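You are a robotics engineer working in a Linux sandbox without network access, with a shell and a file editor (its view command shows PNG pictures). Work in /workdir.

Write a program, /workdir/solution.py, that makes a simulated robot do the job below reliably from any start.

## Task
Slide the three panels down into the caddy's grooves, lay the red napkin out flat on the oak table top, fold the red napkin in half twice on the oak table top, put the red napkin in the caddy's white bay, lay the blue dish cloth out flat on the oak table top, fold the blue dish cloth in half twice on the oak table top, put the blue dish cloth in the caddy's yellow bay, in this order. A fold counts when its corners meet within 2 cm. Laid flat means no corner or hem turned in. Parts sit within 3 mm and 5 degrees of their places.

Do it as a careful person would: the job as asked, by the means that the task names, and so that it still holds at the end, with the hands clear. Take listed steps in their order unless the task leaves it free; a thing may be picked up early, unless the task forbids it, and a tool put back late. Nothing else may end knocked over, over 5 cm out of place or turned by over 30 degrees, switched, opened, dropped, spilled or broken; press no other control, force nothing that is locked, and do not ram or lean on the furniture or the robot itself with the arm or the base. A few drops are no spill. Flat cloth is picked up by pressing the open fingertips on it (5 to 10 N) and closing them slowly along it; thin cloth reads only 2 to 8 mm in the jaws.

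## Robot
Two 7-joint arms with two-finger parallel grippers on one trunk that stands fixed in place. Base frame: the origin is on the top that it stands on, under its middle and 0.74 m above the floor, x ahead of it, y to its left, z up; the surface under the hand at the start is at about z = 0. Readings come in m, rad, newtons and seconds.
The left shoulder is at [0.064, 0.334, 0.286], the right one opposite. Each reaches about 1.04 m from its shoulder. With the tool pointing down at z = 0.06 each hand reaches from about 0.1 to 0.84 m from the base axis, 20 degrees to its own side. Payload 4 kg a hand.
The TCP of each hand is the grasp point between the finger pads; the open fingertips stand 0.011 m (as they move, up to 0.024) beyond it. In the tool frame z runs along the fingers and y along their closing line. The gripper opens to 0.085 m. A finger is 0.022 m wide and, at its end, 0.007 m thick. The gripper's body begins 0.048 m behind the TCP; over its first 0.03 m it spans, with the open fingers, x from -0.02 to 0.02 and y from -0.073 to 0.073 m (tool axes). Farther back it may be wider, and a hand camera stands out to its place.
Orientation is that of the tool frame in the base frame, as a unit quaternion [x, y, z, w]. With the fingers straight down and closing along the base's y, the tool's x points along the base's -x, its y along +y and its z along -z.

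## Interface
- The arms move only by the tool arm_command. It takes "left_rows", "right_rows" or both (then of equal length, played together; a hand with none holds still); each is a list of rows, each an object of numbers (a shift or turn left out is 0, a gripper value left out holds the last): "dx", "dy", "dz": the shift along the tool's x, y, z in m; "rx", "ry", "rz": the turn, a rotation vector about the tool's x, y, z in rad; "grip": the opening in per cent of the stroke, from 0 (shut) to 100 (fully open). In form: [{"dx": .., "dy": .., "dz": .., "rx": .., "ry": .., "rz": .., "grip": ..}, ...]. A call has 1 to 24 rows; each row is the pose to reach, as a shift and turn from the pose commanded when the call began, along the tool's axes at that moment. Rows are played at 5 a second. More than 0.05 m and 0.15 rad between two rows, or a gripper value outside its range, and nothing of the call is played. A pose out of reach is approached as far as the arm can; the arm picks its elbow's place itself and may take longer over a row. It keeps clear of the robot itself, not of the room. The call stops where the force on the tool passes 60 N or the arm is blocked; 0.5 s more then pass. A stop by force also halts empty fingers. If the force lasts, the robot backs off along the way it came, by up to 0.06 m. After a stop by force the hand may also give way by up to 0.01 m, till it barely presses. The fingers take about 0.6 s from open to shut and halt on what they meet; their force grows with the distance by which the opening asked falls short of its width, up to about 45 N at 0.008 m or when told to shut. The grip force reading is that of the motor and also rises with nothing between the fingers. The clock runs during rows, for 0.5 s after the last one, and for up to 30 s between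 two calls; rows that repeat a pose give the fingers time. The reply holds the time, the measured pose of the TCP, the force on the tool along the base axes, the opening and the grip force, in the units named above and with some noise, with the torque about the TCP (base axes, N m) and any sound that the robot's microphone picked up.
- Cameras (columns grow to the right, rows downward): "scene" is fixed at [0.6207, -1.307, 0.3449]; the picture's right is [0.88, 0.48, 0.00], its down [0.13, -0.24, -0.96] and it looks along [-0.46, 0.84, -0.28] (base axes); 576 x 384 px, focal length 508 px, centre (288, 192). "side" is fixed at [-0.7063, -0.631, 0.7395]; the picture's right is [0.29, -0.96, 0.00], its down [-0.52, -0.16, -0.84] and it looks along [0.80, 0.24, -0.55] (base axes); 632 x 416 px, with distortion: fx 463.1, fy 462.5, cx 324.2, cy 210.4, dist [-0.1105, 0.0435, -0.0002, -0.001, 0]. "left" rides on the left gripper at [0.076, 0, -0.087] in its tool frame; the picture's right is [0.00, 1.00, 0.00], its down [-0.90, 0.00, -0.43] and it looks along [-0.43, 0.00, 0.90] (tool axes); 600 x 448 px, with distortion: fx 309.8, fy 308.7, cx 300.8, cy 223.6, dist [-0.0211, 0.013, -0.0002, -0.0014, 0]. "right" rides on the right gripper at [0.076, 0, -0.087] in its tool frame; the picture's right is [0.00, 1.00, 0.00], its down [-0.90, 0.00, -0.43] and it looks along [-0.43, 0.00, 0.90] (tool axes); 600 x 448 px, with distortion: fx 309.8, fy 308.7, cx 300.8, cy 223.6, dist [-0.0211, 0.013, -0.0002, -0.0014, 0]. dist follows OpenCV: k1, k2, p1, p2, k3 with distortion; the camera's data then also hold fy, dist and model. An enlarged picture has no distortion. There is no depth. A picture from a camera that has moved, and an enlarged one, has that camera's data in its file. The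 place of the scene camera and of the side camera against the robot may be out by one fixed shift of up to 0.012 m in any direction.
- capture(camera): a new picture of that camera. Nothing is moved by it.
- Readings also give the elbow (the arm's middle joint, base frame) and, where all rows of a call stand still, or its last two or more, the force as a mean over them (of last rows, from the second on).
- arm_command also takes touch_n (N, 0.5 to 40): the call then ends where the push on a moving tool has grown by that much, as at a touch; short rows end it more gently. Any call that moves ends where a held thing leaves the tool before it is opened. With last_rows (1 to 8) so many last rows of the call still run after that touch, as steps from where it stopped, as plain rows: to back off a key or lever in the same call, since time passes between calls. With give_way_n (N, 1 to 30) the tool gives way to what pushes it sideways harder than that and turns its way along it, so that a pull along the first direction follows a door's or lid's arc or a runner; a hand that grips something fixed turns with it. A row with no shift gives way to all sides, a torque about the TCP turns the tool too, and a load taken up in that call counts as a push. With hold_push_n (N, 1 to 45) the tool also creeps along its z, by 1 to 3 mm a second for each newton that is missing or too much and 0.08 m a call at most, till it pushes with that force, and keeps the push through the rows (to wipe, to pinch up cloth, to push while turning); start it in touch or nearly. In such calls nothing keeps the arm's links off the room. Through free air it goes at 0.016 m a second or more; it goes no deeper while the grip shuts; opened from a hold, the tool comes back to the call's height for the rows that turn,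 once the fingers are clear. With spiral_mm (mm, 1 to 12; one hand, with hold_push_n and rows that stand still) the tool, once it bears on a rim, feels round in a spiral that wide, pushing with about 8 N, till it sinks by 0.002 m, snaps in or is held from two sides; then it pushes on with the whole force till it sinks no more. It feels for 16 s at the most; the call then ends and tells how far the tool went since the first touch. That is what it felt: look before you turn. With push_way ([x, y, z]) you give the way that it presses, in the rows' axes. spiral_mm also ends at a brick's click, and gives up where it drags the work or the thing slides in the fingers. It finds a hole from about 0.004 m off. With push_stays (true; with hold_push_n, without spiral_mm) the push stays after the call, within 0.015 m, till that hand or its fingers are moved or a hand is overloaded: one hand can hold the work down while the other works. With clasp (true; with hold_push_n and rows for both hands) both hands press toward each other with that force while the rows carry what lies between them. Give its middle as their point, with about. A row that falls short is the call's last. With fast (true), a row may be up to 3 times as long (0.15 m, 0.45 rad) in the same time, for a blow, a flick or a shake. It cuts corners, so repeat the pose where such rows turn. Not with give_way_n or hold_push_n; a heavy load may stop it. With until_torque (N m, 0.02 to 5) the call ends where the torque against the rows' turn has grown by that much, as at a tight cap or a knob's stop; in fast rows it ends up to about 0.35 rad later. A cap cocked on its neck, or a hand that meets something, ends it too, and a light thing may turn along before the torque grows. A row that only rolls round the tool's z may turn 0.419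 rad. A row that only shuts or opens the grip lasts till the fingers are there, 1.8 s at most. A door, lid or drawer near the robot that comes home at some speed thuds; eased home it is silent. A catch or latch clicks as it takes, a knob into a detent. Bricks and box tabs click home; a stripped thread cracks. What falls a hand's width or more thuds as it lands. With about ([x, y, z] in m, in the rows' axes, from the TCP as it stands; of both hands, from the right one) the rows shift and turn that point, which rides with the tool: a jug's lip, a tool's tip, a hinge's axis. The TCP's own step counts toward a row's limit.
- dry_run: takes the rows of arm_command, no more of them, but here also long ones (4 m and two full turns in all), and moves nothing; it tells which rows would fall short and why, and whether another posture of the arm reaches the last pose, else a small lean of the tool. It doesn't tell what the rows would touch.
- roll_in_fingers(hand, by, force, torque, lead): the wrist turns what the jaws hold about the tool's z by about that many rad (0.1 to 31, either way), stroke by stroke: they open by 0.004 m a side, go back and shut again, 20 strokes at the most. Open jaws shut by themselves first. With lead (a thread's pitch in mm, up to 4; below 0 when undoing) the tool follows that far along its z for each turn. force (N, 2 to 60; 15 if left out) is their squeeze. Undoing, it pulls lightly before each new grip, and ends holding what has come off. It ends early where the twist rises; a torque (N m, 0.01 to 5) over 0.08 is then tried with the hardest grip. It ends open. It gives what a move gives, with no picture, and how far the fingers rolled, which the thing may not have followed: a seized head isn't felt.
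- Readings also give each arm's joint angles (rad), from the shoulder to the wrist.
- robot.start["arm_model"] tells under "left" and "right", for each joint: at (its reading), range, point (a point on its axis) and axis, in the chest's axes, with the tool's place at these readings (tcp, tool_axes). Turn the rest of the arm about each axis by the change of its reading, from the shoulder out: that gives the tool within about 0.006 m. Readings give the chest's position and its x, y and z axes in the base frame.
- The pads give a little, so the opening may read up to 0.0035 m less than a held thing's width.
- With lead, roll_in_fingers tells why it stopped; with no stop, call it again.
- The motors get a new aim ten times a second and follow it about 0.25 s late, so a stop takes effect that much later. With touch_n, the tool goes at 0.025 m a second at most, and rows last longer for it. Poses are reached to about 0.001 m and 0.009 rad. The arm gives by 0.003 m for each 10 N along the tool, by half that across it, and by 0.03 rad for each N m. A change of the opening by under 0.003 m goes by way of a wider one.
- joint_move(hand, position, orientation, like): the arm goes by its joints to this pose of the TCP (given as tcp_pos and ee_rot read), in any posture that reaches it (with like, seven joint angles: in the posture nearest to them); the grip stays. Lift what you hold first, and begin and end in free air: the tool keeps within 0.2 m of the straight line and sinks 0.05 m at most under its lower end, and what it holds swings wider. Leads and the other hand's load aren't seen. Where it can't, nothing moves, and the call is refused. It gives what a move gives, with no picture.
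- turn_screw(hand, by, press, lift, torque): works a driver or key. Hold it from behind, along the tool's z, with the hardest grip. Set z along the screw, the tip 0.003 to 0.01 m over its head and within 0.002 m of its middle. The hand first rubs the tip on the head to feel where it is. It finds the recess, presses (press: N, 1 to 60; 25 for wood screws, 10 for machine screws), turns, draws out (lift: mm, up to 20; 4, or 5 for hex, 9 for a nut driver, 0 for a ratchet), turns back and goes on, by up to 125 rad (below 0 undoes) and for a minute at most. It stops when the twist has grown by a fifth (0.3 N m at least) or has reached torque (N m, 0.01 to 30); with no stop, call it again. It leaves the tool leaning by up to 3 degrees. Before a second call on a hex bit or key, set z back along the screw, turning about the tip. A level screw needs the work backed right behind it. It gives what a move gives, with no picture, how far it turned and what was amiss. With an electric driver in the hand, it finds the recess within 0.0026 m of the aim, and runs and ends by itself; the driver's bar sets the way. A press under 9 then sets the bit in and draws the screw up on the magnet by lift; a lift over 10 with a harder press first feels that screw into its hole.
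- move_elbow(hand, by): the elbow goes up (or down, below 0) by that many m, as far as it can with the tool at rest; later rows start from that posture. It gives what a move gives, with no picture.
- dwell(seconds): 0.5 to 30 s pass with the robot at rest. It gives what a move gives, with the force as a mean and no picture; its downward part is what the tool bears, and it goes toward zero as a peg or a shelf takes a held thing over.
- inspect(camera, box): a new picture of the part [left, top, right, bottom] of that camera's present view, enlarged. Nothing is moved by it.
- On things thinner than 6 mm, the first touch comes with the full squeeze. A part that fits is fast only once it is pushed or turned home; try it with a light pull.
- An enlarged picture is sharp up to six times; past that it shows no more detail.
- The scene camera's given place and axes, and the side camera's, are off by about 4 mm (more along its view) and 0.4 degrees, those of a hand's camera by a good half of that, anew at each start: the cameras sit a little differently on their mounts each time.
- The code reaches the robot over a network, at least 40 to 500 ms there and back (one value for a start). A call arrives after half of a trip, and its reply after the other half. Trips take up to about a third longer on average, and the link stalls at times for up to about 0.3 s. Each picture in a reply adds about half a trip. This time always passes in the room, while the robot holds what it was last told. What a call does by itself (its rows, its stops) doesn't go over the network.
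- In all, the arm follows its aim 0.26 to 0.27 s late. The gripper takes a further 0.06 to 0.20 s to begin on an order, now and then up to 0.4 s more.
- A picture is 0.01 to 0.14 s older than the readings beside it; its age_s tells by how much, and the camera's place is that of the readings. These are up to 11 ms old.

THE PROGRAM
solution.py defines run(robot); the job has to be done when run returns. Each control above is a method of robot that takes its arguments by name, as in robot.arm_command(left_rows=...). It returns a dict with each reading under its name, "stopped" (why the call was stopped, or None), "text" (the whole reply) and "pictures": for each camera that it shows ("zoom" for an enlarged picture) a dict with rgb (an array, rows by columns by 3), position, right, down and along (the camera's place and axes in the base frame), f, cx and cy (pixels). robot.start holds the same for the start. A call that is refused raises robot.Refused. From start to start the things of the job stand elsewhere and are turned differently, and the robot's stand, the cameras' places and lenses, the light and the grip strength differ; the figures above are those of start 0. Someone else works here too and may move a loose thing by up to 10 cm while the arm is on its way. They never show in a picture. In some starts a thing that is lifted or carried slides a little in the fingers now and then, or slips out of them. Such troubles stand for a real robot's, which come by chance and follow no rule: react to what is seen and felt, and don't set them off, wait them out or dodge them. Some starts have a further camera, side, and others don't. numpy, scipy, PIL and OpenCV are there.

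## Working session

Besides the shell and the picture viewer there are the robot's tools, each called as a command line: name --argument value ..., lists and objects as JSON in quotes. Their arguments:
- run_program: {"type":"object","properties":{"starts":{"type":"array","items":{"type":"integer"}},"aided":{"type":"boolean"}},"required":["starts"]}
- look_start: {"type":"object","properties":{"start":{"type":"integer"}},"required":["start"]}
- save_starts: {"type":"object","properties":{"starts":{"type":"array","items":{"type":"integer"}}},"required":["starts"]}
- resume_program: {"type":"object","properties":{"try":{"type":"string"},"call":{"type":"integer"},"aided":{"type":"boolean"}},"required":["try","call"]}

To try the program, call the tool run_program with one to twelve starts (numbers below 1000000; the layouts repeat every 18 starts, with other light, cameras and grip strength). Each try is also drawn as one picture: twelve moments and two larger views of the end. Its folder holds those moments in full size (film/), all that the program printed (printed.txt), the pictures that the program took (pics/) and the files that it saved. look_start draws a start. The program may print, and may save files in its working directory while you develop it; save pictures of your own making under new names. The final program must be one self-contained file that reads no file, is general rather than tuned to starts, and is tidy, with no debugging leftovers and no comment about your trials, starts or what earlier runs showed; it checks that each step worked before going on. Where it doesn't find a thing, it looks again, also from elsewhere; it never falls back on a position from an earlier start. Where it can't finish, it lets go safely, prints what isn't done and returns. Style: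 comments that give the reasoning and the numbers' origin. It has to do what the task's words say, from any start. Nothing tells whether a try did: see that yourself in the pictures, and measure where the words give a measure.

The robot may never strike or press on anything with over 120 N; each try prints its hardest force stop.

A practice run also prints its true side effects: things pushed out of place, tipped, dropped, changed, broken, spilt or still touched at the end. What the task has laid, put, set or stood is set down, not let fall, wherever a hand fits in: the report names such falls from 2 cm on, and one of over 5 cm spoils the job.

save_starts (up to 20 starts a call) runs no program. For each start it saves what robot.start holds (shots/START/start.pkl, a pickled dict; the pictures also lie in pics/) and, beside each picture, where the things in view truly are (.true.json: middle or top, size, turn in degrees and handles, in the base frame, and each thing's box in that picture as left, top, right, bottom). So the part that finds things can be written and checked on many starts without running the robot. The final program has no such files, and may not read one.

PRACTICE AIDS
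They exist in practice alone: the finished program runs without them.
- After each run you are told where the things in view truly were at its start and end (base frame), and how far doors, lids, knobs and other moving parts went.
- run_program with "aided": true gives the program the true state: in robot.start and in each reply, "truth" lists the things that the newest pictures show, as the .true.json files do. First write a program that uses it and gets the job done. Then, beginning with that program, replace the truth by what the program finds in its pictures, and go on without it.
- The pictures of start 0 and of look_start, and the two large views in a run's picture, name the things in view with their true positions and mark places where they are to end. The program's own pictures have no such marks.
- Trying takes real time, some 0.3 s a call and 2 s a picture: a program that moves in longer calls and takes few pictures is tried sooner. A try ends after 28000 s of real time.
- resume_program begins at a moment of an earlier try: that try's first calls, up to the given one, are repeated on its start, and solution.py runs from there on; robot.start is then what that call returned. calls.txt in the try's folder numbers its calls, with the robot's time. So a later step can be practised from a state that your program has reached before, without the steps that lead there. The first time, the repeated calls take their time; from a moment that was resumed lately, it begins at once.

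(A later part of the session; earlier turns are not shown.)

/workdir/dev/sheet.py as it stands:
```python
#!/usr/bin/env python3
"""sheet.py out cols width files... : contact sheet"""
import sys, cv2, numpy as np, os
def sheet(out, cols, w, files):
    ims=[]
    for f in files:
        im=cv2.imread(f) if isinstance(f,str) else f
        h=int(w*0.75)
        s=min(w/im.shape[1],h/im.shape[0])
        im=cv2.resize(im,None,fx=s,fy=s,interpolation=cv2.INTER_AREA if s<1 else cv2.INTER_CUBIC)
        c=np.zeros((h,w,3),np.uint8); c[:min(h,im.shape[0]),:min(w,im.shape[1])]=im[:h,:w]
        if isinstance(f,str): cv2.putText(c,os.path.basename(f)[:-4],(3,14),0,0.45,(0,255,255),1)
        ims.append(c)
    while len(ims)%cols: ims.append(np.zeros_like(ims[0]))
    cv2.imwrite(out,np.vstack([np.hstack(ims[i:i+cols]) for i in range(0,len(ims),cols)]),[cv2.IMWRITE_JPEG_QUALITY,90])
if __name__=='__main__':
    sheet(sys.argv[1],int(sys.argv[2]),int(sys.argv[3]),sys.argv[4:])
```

View /workdir/dev/v/a.jpg

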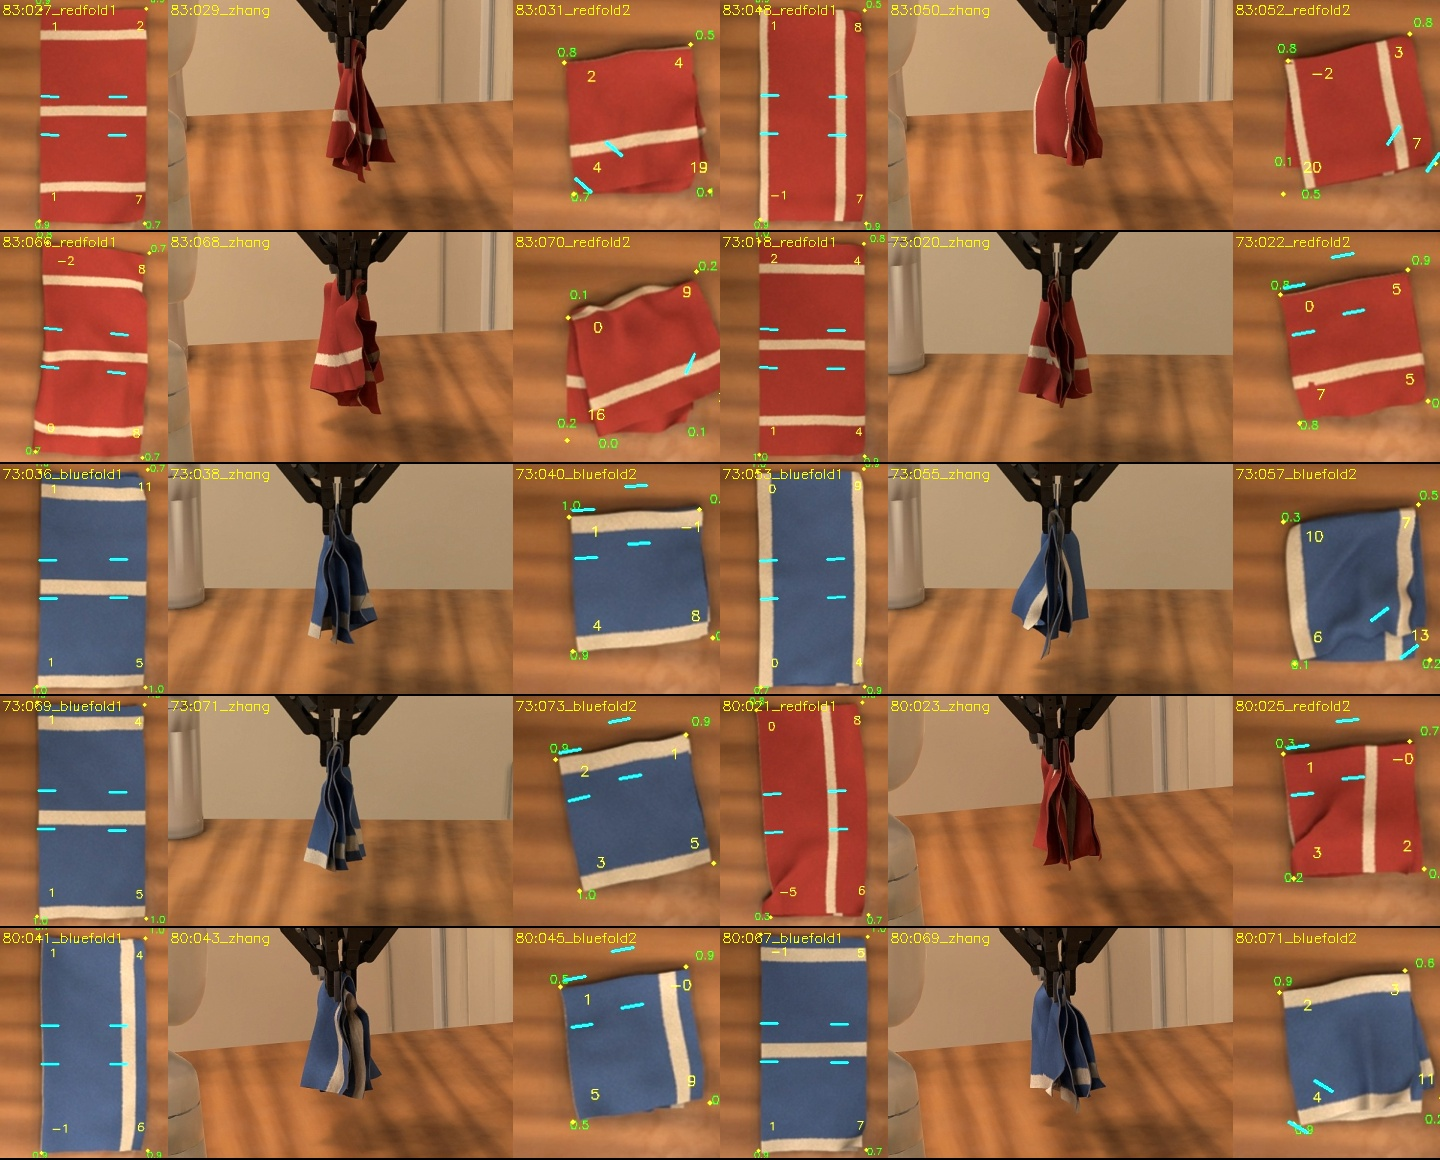

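```bash
cd /workdir; for s in 73 74 76 77 79 80 82; do echo "$s: $(sed -n '/FORCED/,$p' runs/023_start$s/log.txt | grep 'RESULT\|TROUBLE' | sed 's/.*RESULT [0-9]*_\(red\|blue\)//; s/ folds / /; s/ s .*//; s/.*TROUBLE /!/; s/ -1 A/:/' | tr '\n' ' ')"; done; echo; for s in 73 74 76 77 78 79 80 81 82; do echo "$s: $(sed '/FORCED/,$d' runs/023_start$s/log.txt | sed -n '/PANELS DONE/,$p' | grep 'RESULT\|TROUBLE' | sed 's/.*RESULT [0-9]*_\(red\|blue\)//; s/ folds / /; s/ s .*//; s/.*TROUBLE /!/; s/ -1 A/:/' | tr '\n' ' ')"; done; grep -h -B1 'RESULT.*fold1' runs/023_start*/log.txt | grep lifted | sed 's/.*real=[0-9]*//' | awk '{print $7,$17}' | tr '\n' ';'; for s in runs/023_start*; do echo "${s##*start} $(grep 'PANELS DONE' $s/log.txt | cut -d' ' -f2) $(sed '/PANELS DONE/,$d' $s/log.txt | grep 'TROUBLE\|FALLEN' | cut -d' ' -f3-9 | cut -c1-50 | tr '\n' ';')"; done
```

```text
73: drag:335  spreadA:651  spreadB 0 A759 fold1 1 A389 fold2:215 spreadB:369  drag:390  spreadB:674  !a pinch missed spreadA:659  spreadB:754 flipB:761 plough:762 draw:771 plough 0 A771 fold1 1 A398 fold2 2 A195 
74: drag:309  !a pinch missed spreadB:309  spreadA:342  drag:318  spreadB:710 flipA:658 spreadA:754 flipB:744 plough:762 draw:768 plough:768 draw:773 flipB:764 plough:766 draw:770 plough:392 spreadB:754 flipB:760 plough:767 draw:776 plough:776 draw:775 flipA:763 plough:771 draw:776 plough:773 draw:776 flipA:681 
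76: drag:157 spreadA:195 spreadB:370  spreadB:624  !a corner has slipped spreadB:365  spreadA:432  drag:330  spreadB:362  !a corner has slipped spreadB:374  drag:293  !stopped in row 14 (left hand): the held thing left the tool; the commanded pose is now the measured one spreadB:301  spreadA:577  spreadB:749 flipB:763 plough:764 
77: drag:329  spreadA:383  spreadA:627 spreadB:702 flipA:716 plough 0 A738 fold1 1 A379 fold2 2 A187 
79: drag:151  !stopped in row 3 (left hand): the held thing left the tool; the commanded pose is now the measured one spreadA:158  spreadA:185  drag:303  spreadA:455  spreadB:745 flipB:757 plough:762 draw:764 plough:762 draw:766 flipA:740 plough 0 A763 fold1 1 A384 fold2 2 A189 :208 drag:165  spreadA:427  spreadA:620  spreadA:736 
80: drag:140 spreadA:229  spreadB:367 spreadA:728 flipA:716 hems:738 plough:747 draw:757 plough:755 draw:758 flipB:761 plough 0 A771 fold1 1 A396 fold2:200 spreadA:215  drag:394  spreadB:756 flipB:759 plough 0 A764 fold1 1 A398 fold2 2 A193 
82: drag:150  spreadB:333  spreadB:589 spreadB:749 flipA:736 plough 0 A742 fold1 1 A382 fold2 2 A190 

73: :223  drag:456  spreadA:588  spreadA:695 flipA:679 hems:709 plough:742 draw 0 A745 fold1 1 A385 fold2 2 A186 :254  drag:448  spreadA:608 spreadB 0 A763 fold1 1 A400 fold2 2 A195 
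74: :219  drag:305  spreadB:726 flipB:726 plough:735 draw:734 plough 0 A750 fold1 1 A383 fold2 2 A190 :302  drag:409  spreadB:540  !a pinch missed spreadB:552  spreadA:729 flipB:760 plough 0 A766 fold1 1 A400 fold2 2 A205 
76: :218  drag:413  spreadB:514  spreadB:730 flipA:649 hems:747 plough 0 A749 fold1 1 A385 fold2 2 A187 :251  drag:304  spreadB:581  spreadB:744 flipA:751 plough:765 draw:761 plough:761 draw:766 flipB:773 plough 0 A775 fold1 1 A400 fold2 2 A198 
77: :236  drag:469  spreadB:612  spreadA:726 flipA:739 plough 0 A746 fold1 1 A386 fold2 2 A190 :298  drag:306  spreadA:740 flipA:761 plough 0 A771 fold1 1 A396 fold2 2 A196 
78: :210  drag:256  spreadB:417  spreadA:688 flipA:722 plough 0 A741 fold1 1 A383 fold2 2 A187 :273  drag:354  spreadA:765 !a corner has slipped :180  drag:293  spreadB:539  !a pinch missed spreadB:540  spreadB:560  drag:358  spreadA:426  spreadB:754 flipA:758 plough 0 A758 fold1 1 A392 fold2 2 A196 
79: :258  drag:494  spreadA:730 flipB:733 plough:736 !a pinch missed flipB:725 flipA:740 plough 0 A743 fold1 1 A386 fold2 2 A188 :251  !a pinch missed :250  drag:360  spreadA:487  spreadB:687 flipA:761 plough 0 A761 fold1 1 A395 fold2 2 A195 
80: :208  drag:475  spreadB:580  spreadA:724 flipB:730 plough:744 draw:745 plough:753 draw:755 flipB:684 hems 0 A743 fold1 1 A366 fold2 2 A182 :251  drag:307  spreadB:600  spreadB:755 flipB:755 plough 0 A765 fold1 1 A393 fold2 2 A199 
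81: :215  drag:407  spreadB:738 flipA:727 plough:747 draw:748 plough 0 A750 fold1 1 A384 fold2 2 A189 :274  drag:411  spreadA:462  spreadA:574 spreadA:770 !a pinch missed flipA:733 flipB:765 plough 0 A764 fold1 1 A397 fold2 2 A197 
82: :245  drag:578  spreadA:557  spreadA:731 flipA:718 plough:748 draw:749 plough:730 flipB:753 plough 0 A752 fold1 1 A384 fold2 2 A191 :237  drag:404  spreadA:635  spreadB:757 !a pinch missed flipB:760 flipA:713 hems:727 plough 0 A753 fold1 1 A393 fold2 2 A190 
-0.4, 0.0,;0.2, 0.0,;-0.2, 0.2,;0.5, -0.5,;-0.1, 0.0,;-0.1, -0.6,;0.3, -0.2,;0.1, 0.7,;0.3, 0.4,;-0.6, -1.0,;-0.2, 0.1,;-0.5, -0.2,;0.7, 0.2,;-0.2, -0.3,;0.2, -0.3,;-0.3, -0.1,;-0.4, -0.7,;-0.8, -0.3,;0.7, -0.6,;0.0, -0.5,;0.5, -0.4,;0.1, -1.0,;-0.1, 0.1,;0.2, -0.2,;-0.1, 0.5,;0.5, -0.3,;-0.1, 0.1,;-0.5, 0.6,;72 t=277 TROUBLE stopped in row 2 (right hand):;FALLEN [0.183, -0.558, 0.072] normal [0.99 0.16;
73 t=174 
74 t=183 
75 t=154 
76 t=162 
77 t=153 
78 t=162 
79 t=177 
80 t=148 
81 t=487 FALLEN [-0.018, -0.571, 0.057] normal [ 1.;TROUBLE stopped in row 13 (right hand):;TROUBLE stopped in row 7 (right hand):;TROUBLE stopped in row 13 (right hand):;FALLEN [0.377, -0.552, 0.055] normal [ 1.;
82 t=191 
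83 t=311 FALLEN [-0.013, -0.563, 0.057] normal [1. ;
```

```bash
cd /workdir; for s in 72 81 83; do echo == $s; sed '/PANELS DONE/,$d' runs/023_start$s/log.txt | grep -v 'seat no truth' | cut -c1-210 | sed 's/l \[0.[34][0-9]*, 0.[24][0-9]*, 0.[23][0-9]*\] w0.08[0-9]* F[^|]*|//'; done
```

```text
== 72
#2 t=9 UNTWIST right [0.258, -0.333, 0.826, 1.403, 0.436, 1.831, -0.873]
#3 t=13 UNTWISTED [-1.154, -0.141, -0.047, 1.384, 0.086, 1.717, -0.443]
#14 t=30 survey [0.2, -0.8] 3 []
#25 t=49 slide 0 z -1.4 T -0.17
#28 t=56 slide 1 z -10.7 T 0.11
#30 t=58   drawn 3.4
#32 t=61 slide 2 z -13.9 T 0.02
#39 t=75 seated? -1 0.8125
#49 t=91 ['stopped in row 2 (right hand): the force on the tool passed its limit at 66 N (the readings are from after the stop); the commanded pose is now the measured one']
#49 t=91 TROUBLE stopped in row 2 (right hand): the force on the tool passed its limit at 66 N (the readings are from after the stop); the commanded pose is now the measured one
#49 t=91 grip force 24.1 real=136  r [0.187, -0.544, 0.129] w0.0000 F[-0.4, 1.6, 7.8] j-0.0
#56 t=103 survey [0.187, -0.544] 1 [0.8]
#59 t=109 survey [0.42, -0.12] 1 []
#62 t=115 survey [0.17, -0.66] 1 []
#65 t=118 survey [0.2, -0.8] 1 []
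#68 t=123 survey [0.32, -0.5] 1 [31.5, 0.9]
#78 t=144 FALLEN [0.183, -0.558, 0.072] normal [0.99 0.16 0.  ] up [-0.    0.01  1.  ] share 0.99 cost (np.float64(-1.35), 0.0, 0.009, False) true None
#81 t=162 rescue grip real=238  r [0.184, -0.558, 0.084] w0.0090 F[0.2, -0.0, -0.1] j0.3
#83 t=169 ['heard: thud']
#84 t=170 ['stopped in row 2 (right hand): the held thing left the tool; the commanded pose is now the measured one']
#89 t=179 survey [0.42, -0.12] 2 []
#103 t=210 slide 0 z -7.8 T -0.04
#105 t=212 slide 1 z -9.3 T 0.10
#107 t=215   drawn 2.4
#109 t=218 slide 2 z -16.9 T -0.01
#116 t=230 seated? 0 0.7083333333333334
#127 t=252 slide 0 z -10.9 T 0.16
#129 t=254   drawn 1.4
#131 t=257 slide 1 z -13.1 T 0.15
#134 t=263   drawn 3.5
#136 t=266 slide 2 z -19.6 T 0.02
#143 t=277 seated? 1 0.8333333333333334
== 81
#5 t=17 UNTWIST right [0.867, -0.723, 1.21, 1.484, 0.504, 1.934, 1.838]
#6 t=23 UNTWISTED [-1.23, 0.112, 0.091, 1.461, -0.091, 1.749, 2.728]
#14 t=36 survey [0.2, -0.8] 3 []
#25 t=60 slide 0 z -9.6 T 0.14
#27 t=62   drawn 0.3
#29 t=65 slide 1 z -11.8 T -0.02
#36 t=80 seated? -1 0.22916666666666666
#39 t=82 survey [0.176, -0.564] 2 [41.7]
#51 t=119 UNTWIST right [-2.705, 0.49, -2.391, 1.805, 0.527, 1.639, -1.253]
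#52 t=126 UNTWISTED [-0.929, -0.291, 0.005, 1.819, 0.12, 1.452, -0.642]
#54 t=128 seated? -1 0.25
#54 t=128 FALLEN [-0.018, -0.571, 0.057] normal [ 1.    0.07 -0.  ] up [ 0.01 -0.18  0.98] share 0.96 cost (np.float64(-1.33), 0.0, 0.009, False) true None
#57 t=141 rescue grip real=202  r [-0.018, -0.574, 0.07] w0.0087 F[-2.3, 0.2, 0.1] j0.3
#60 t=152 ['heard: thud', 'stopped in row 13 (right hand): the held thing left the tool; the commanded pose is now the measured one']
#60 t=152 TROUBLE stopped in row 13 (right hand): the held thing left the tool; the commanded pose is now the measured one
#60 t=152 grip force 16.9 real=218  r [0.416, -0.12, 0.129] w0.0003 F[-0.3, 0.6, 1.1] j-0.4
#67 t=168 survey [0.416, -0.12] 3 []
#74 t=182 ['stopped in row 7 (right hand): the held thing left the tool; the commanded pose is now the measured one']
#74 t=182 TROUBLE stopped in row 7 (right hand): the held thing left the tool; the commanded pose is now the measured one
#74 t=182 grip force 15.1 real=256  r [0.399, -0.275, 0.17] w0.0000 F[0.6, 2.0, 1.1] j-0.3
#81 t=196 survey [0.399, -0.275] 3 []
#88 t=212 ['heard: thud', 'stopped in row 13 (right hand): the held thing left the tool; the commanded pose is now the measured one']
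#88 t=212 TROUBLE stopped in row 13 (right hand): the held thing left the tool; the commanded pose is now the measured one
#88 t=212 grip force 16.8 real=300  r [0.361, -0.584, 0.171] w0.0000 F[0.2, -0.2, 0.8] j-0.0
#95 t=225 survey [0.361, -0.584] 3 []
#106 t=248 slide 0 z 7.6 T -0.13
#109 t=255 slide 1 z 2.5 T 0.13
#111 t=259   drawn 9.1
#113 t=262 slide 2 z -0.6 T -0.06
#115 t=265 slide 3 z -3.3 T 0.19
#122 t=280 seated? -1 0.8125
#133 t=304 slide 0 z -4.8 T 0.04
#135 t=307 slide 1 z -8.5 T 0.03
#137 t=311   drawn 7.9
#144 t=322 seated? 0 0.7291666666666666
#155 t=347 slide 0 z -4.6 T -0.01
#157 t=350 slide 1 z -9.5 T 0.09
#159 t=354   drawn 5.4
#161 t=357 slide 2 z -12.8 T 0.12
#168 t=371 seated? 1 0.10416666666666667
#171 t=374 survey [0.183, -0.565] 0 [38.9]
#183 t=396 seated? 1 0.14583333333333334
#183 t=396 FALLEN [0.377, -0.552, 0.055] normal [ 1.    0.08 -0.02] up [ 0.03 -0.15  0.99] share 0.98 cost (np.float64(-1.34), 0.0, 0.009, False) true None
#186 t=408 rescue grip real=608  r [0.377, -0.554, 0.068] w0.0087 F[-2.6, 0.2, 0.1] j0.2
#193 t=427 survey [0.42, -0.12] 1 []
#207 t=460 slide 0 z -4.4 T -0.01
#209 t=463 slide 1 z -9.9 T 0.11
#211 t=465   drawn 0.5
#213 t=468 slide 2 z -11.2 T -0.05
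#216 t=476   drawn 7.3
#223 t=487 seated? 1 0.8333333333333334
== 83
#5 t=16 UNTWIST right [0.892, -0.73, 1.189, 1.496, 0.506, 1.929, 1.785]
#6 t=22 UNTWISTED [-1.18, 0.106, 0.11, 1.47, -0.098, 1.751, 2.697]
#14 t=34 survey [0.2, -0.8] 3 []
#25 t=54 slide 0 z -2.5 T -0.11
#28 t=61 slide 1 z -11.4 T 0.12
#30 t=64   drawn 3.0
#32 t=66 slide 2 z -14.2 T 0.08
#39 t=80 seated? -1 0.0625
#42 t=83 survey [0.182, -0.556] 2 [41.3]
#54 t=117 UNTWIST right [-2.705, 0.483, -2.409, 1.81, 0.518, 1.637, -1.278]
#55 t=124 UNTWISTED [-0.895, -0.295, -0.005, 1.82, 0.124, 1.461, -0.682]
#57 t=125 seated? -1 0.020833333333333332
#57 t=125 FALLEN [-0.013, -0.563, 0.057] normal [1.   0.02 0.02] up [-0.01 -0.14  0.99] share 0.99 cost (np.float64(-1.34), 0.0, 0.009, False) true None
#60 t=138 rescue grip real=197  r [-0.012, -0.567, 0.069] w0.0086 F[1.0, -0.2, 0.1] j0.3
#68 t=159 survey [0.42, -0.12] 3 []
#83 t=193 slide 0 z -1.9 T -0.20
#86 t=200 slide 1 z -11.0 T 0.08
#88 t=202   drawn 4.1
#90 t=205 slide 2 z -12.0 T 0.14
#97 t=220 seated? -1 0.8125
#108 t=241 slide 0 z -0.0 T -0.19
#111 t=248 slide 1 z -9.8 T 0.04
#113 t=251   drawn 6.3
#115 t=254 slide 2 z -14.8 T 0.02
#122 t=266 seated? 0 0.7291666666666666
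#133 t=289 slide 0 z -9.9 T 0.18
#135 t=291   drawn 0.4
#137 t=294 slide 1 z -9.7 T 0.06
#140 t=301   drawn 4.9
#147 t=311 seated? 1 0.8333333333333334
```

```bash
cd /workdir; ls runs/023_start72/film runs/023_start72/pics | head -40; ls runs/023_start72/pics | wc -l; python3 -c "
import cv2
for s in (72,75):
    print(cv2.imread(f'runs/023_start{s}/film.png').shape)
"; python3 dev/sheet.py dev/v/a.jpg 3 530 runs/023_start72/x0{27,28,34}*.jpg runs/023_start75/x0{15,30,57}*.jpg
```

```text
runs/023_start72/film:
00_0s.png
01_26s.png
02_53s.png
03_74s.png
04_100s.png
05_129s.png
06_192s.png
07_236s.png
08_287s.png
09_375s.png
10_468s.png
11_575s.png

runs/023_start72/pics:
000_left.json
000_left.png
000_right.json
000_right.png
000_scene.json
000_scene.png
000_side.json
000_side.png
007_zoom.json
007_zoom.png
011_zoom.json
011_zoom.png
015_zoom.json
015_zoom.png
018_zoom.json
018_zoom.png
022_right.json
022_right.png
030_right.json
030_right.png
045_scene.json
045_scene.png
050_zoom.json
050_zoom.png
054_right.json
114
(1000, 1280, 3)
(1000, 1280, 3)
```

View /workdir/dev/v/a.jpg

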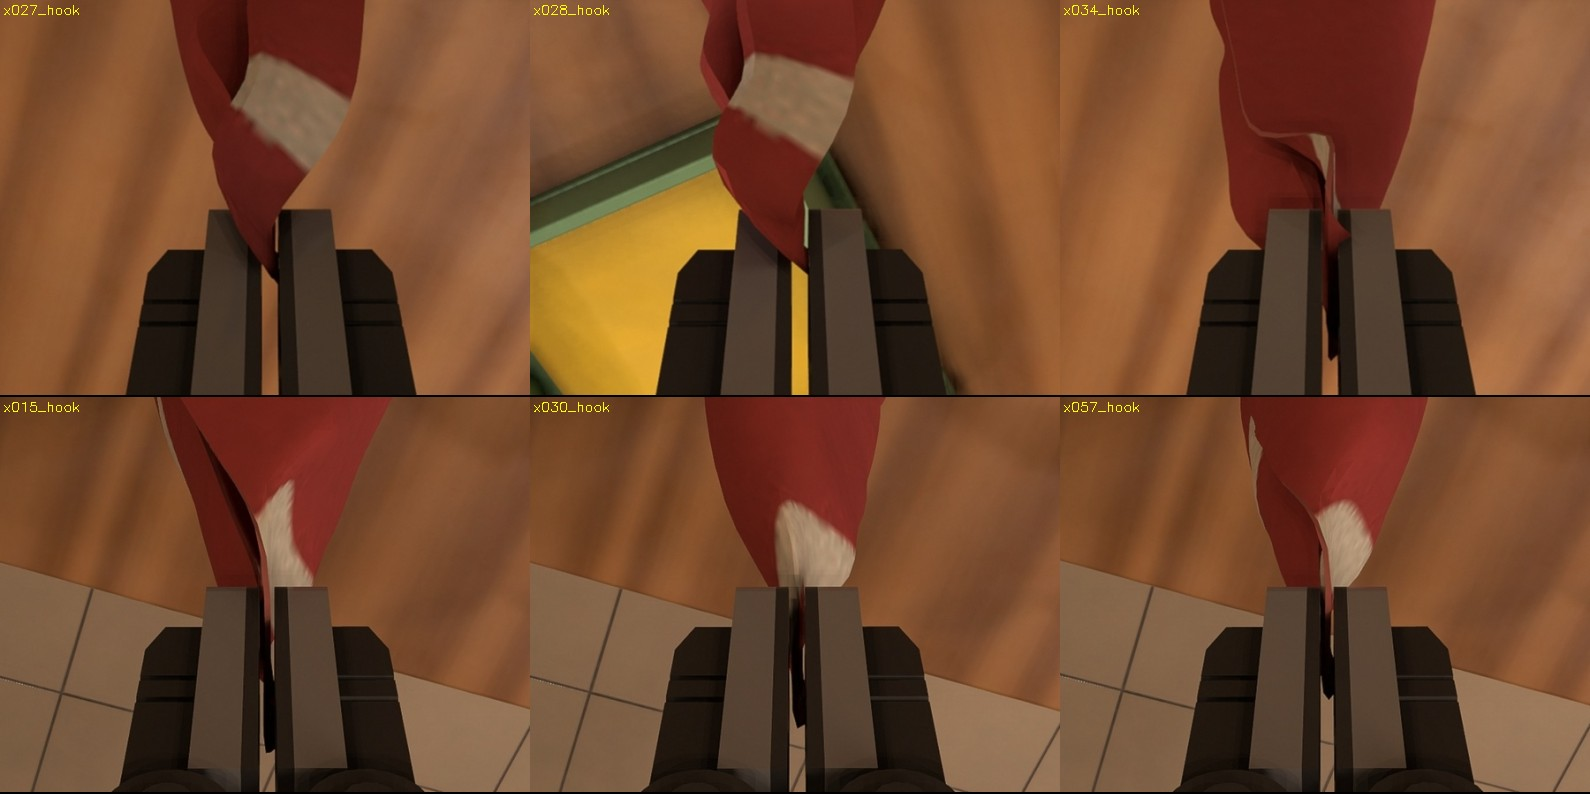

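View /workdir/runs/023_start72/film.png

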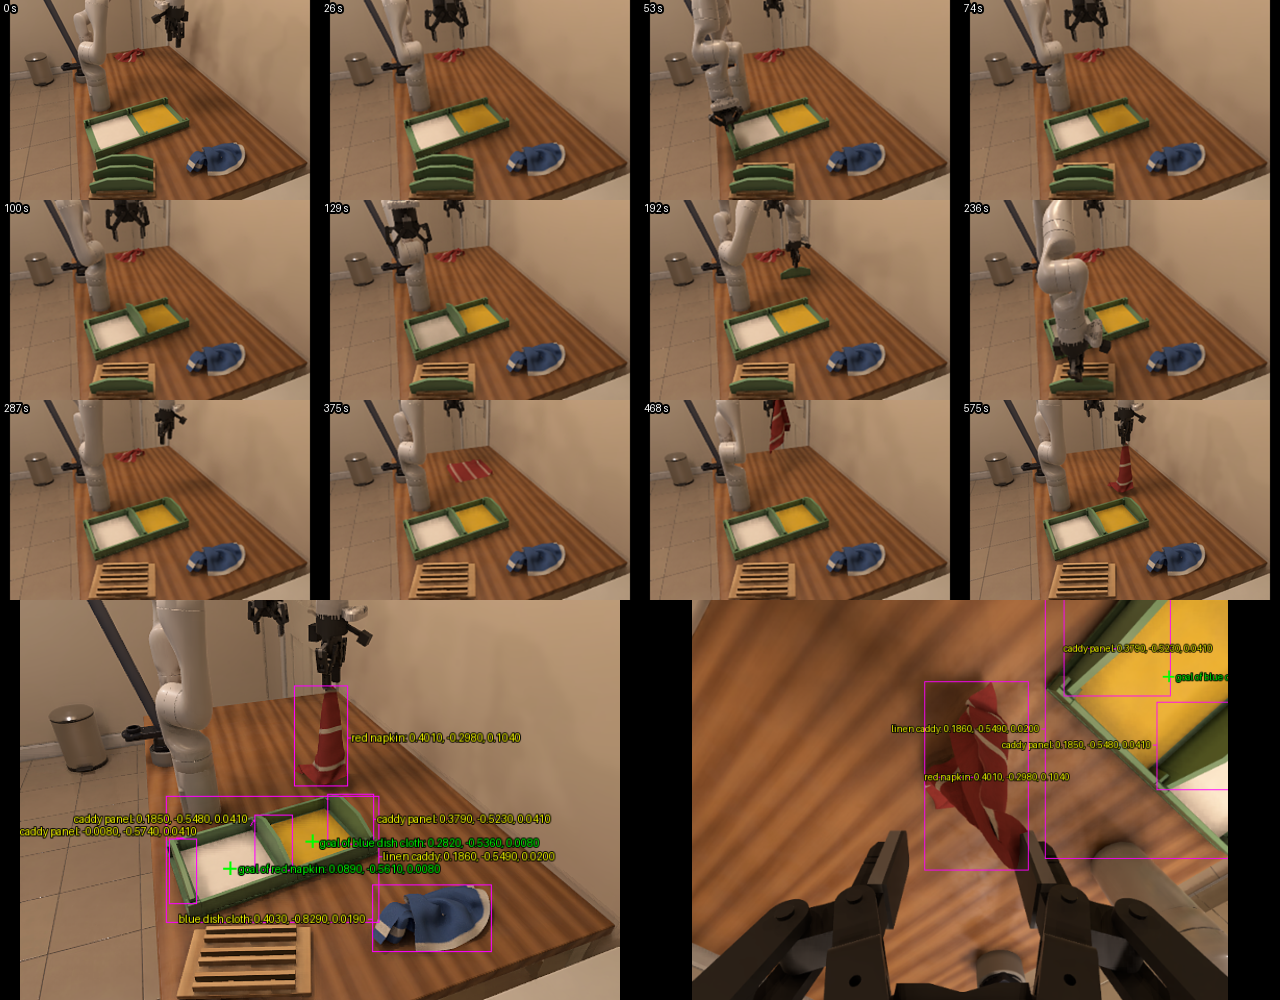

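```bash
cd /workdir; python3 - <<'E'
import glob,cv2,numpy as np,os,re
rows=[]
for s,n in ((77,64),(80,30),(81,48),(79,54),(79,81),(80,50)):
    r=[]
    for k in (-5,-4,-3,-2,0):
        g=glob.glob(f'/workdir/runs/023_start{s}/x{n+k:03d}*.jpg')[0]; im=cv2.imread(g)
        if im.shape[0]==540: im=im[160:380,160:380]
        if k==-2: im=im[40:330,130:470]
        im=cv2.resize(im,(int(250*im.shape[1]/im.shape[0]),250),interpolation=cv2.INTER_AREA); im=np.clip(im*1.4,0,255).astype(np.uint8)
        cv2.putText(im,'%d:%s'%(s,os.path.basename(g)[1:-4]),(2,14),0,0.45,(0,255,255),1); r.append(im)
    r=np.hstack(r); rows.append(np.pad(r,((0,2),(0,max(0,1560-r.shape[1])),(0,0)))[:,:1560])
cv2.imwrite('/workdir/dev/v/a.jpg',np.vstack(rows))
E
```

```text
(no output)
```

View /workdir/dev/v/a.jpg

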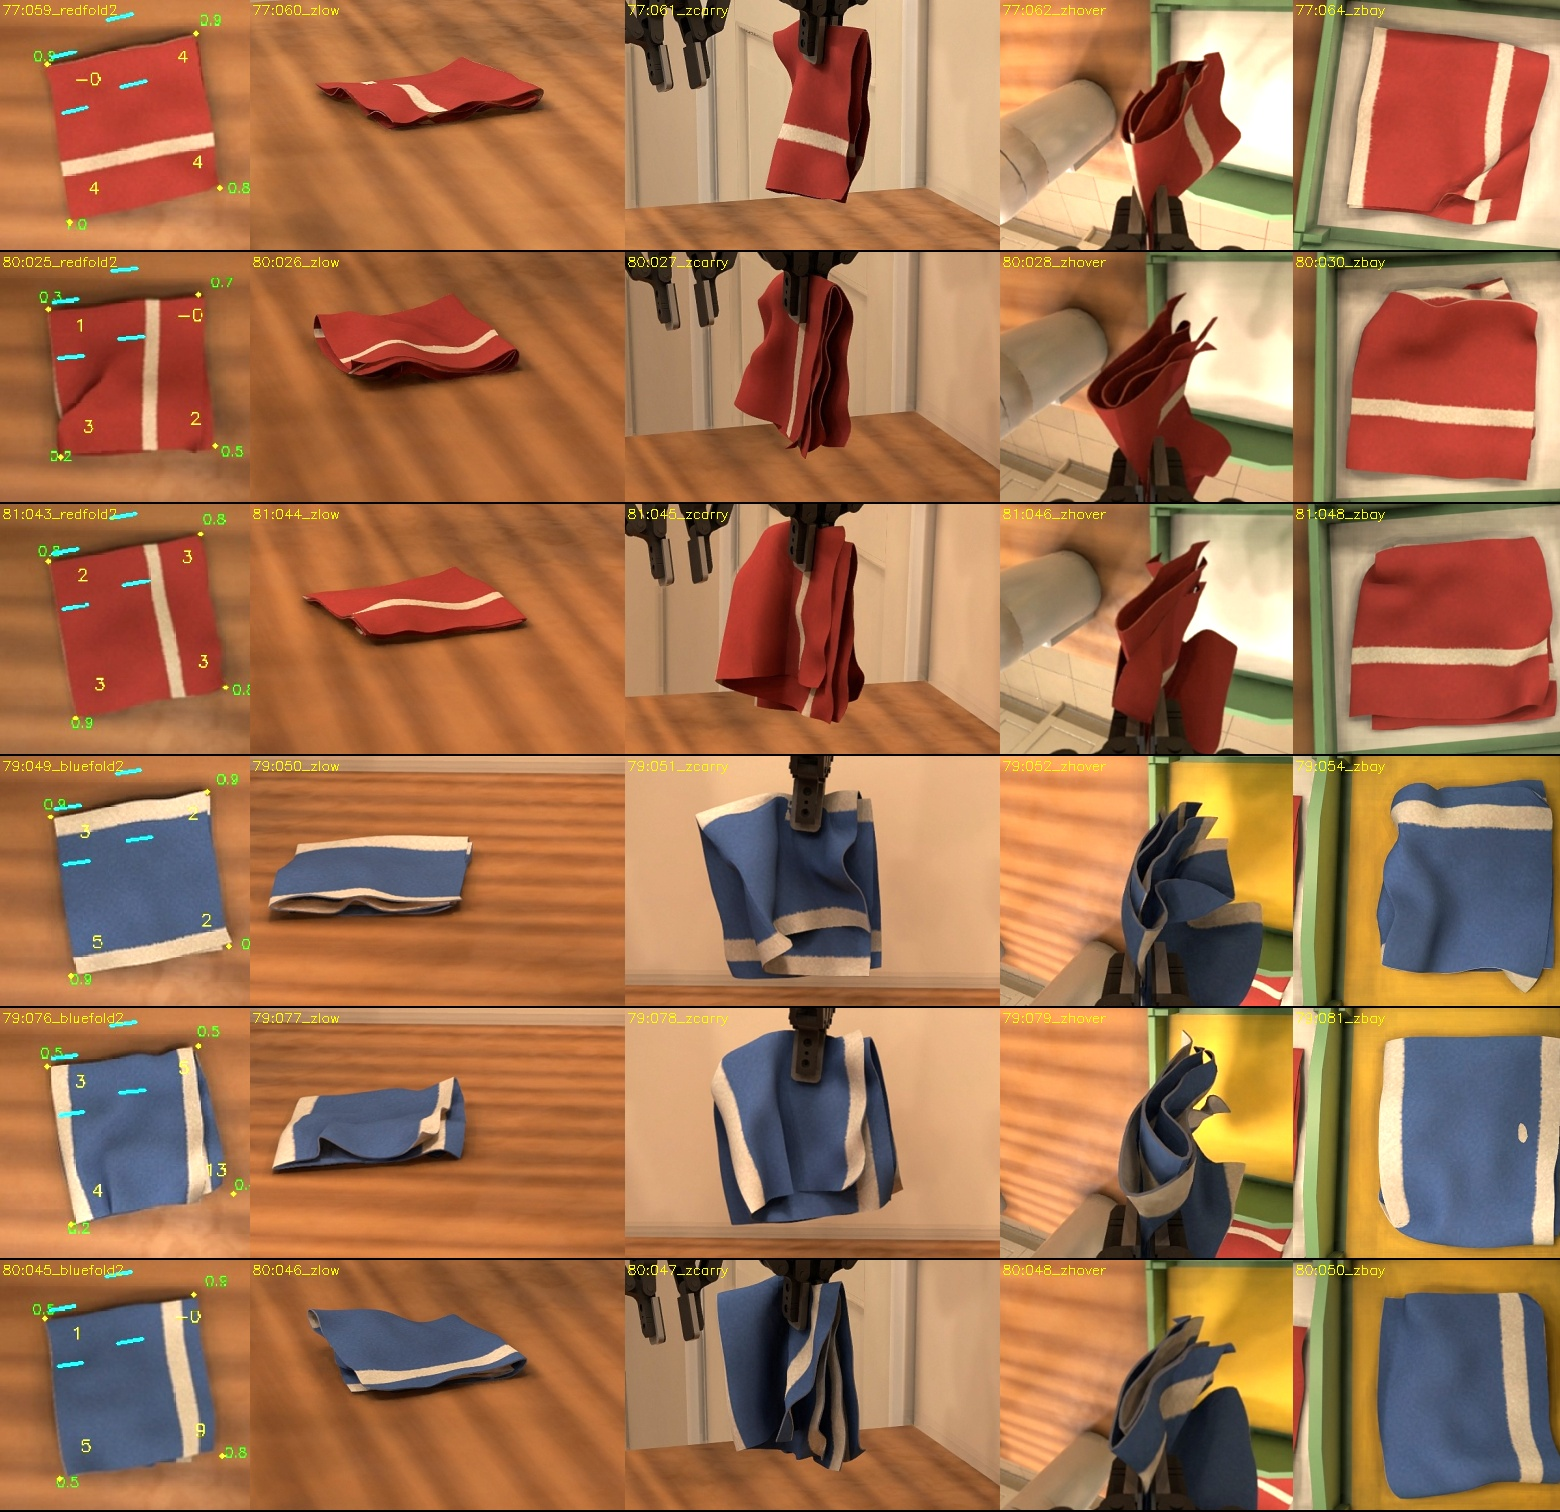

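```bash
cd /workdir && wc -l src/*.py && ls dev runs | head -120
```

```text
  383 src/a_core.py
  192 src/b_see.py
  224 src/c_caddy.py
  359 src/d_panels.py
  512 src/e_cloth.py
   26 src/f_main.py
 1696 total
dev:
a_core_021.py
base0.py
build.py
cl.sh
cloth0.py
e_cloth_020.py
e_cloth_021.py
e_cloth_022.py
e_cloth_old.py
exp1.py
exp10.py
exp11.py
exp12.py
exp13.py
exp14.py
exp15.py
exp16.py
exp17.py
exp18.py
exp2.py
exp3.py
exp4.py
exp5.py
exp6.py
exp7.py
exp8.py
exp9.py
grid.py
hooks.py
lib.py
mock.py
mock2.py
pl.sh
pre.txt
seq.py
sheet.py
t1.py
t10.py
t11.py
t12.py
t13.py
t14.py
t15.py
t16.py
t17.py
t18.py
t19.py
t2.py
t20.py
t21.py
t22.py
t23.py
t24.py
t25.py
t26.py
t27.py
t28.py
t29.py
t3.py
t30.py
t4.py
t5.py
t6.py
t7.py
t8.py
t9.py
v

runs:
002_start0
003_start0
003_start1
003_start2
003_start3
004_start0
004_start1
004_start12
004_start3
004_start7
004_start9
005_start12
006_start0
006_start1
006_start10
006_start11
006_start12
006_start13
006_start2
006_start3
006_start4
006_start5
006_start6
006_start7
007_start0
007_start1
007_start10
007_start15
007_start2
007_start3
007_start4
007_start5
007_start6
007_start7
007_start8
007_start9
008_start0
008_start1
008_start10
008_start11
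008_start2
008_start3
008_start4
008_start5
008_start6
008_start7
008_start8
008_start9
009_start0
009_start1
```

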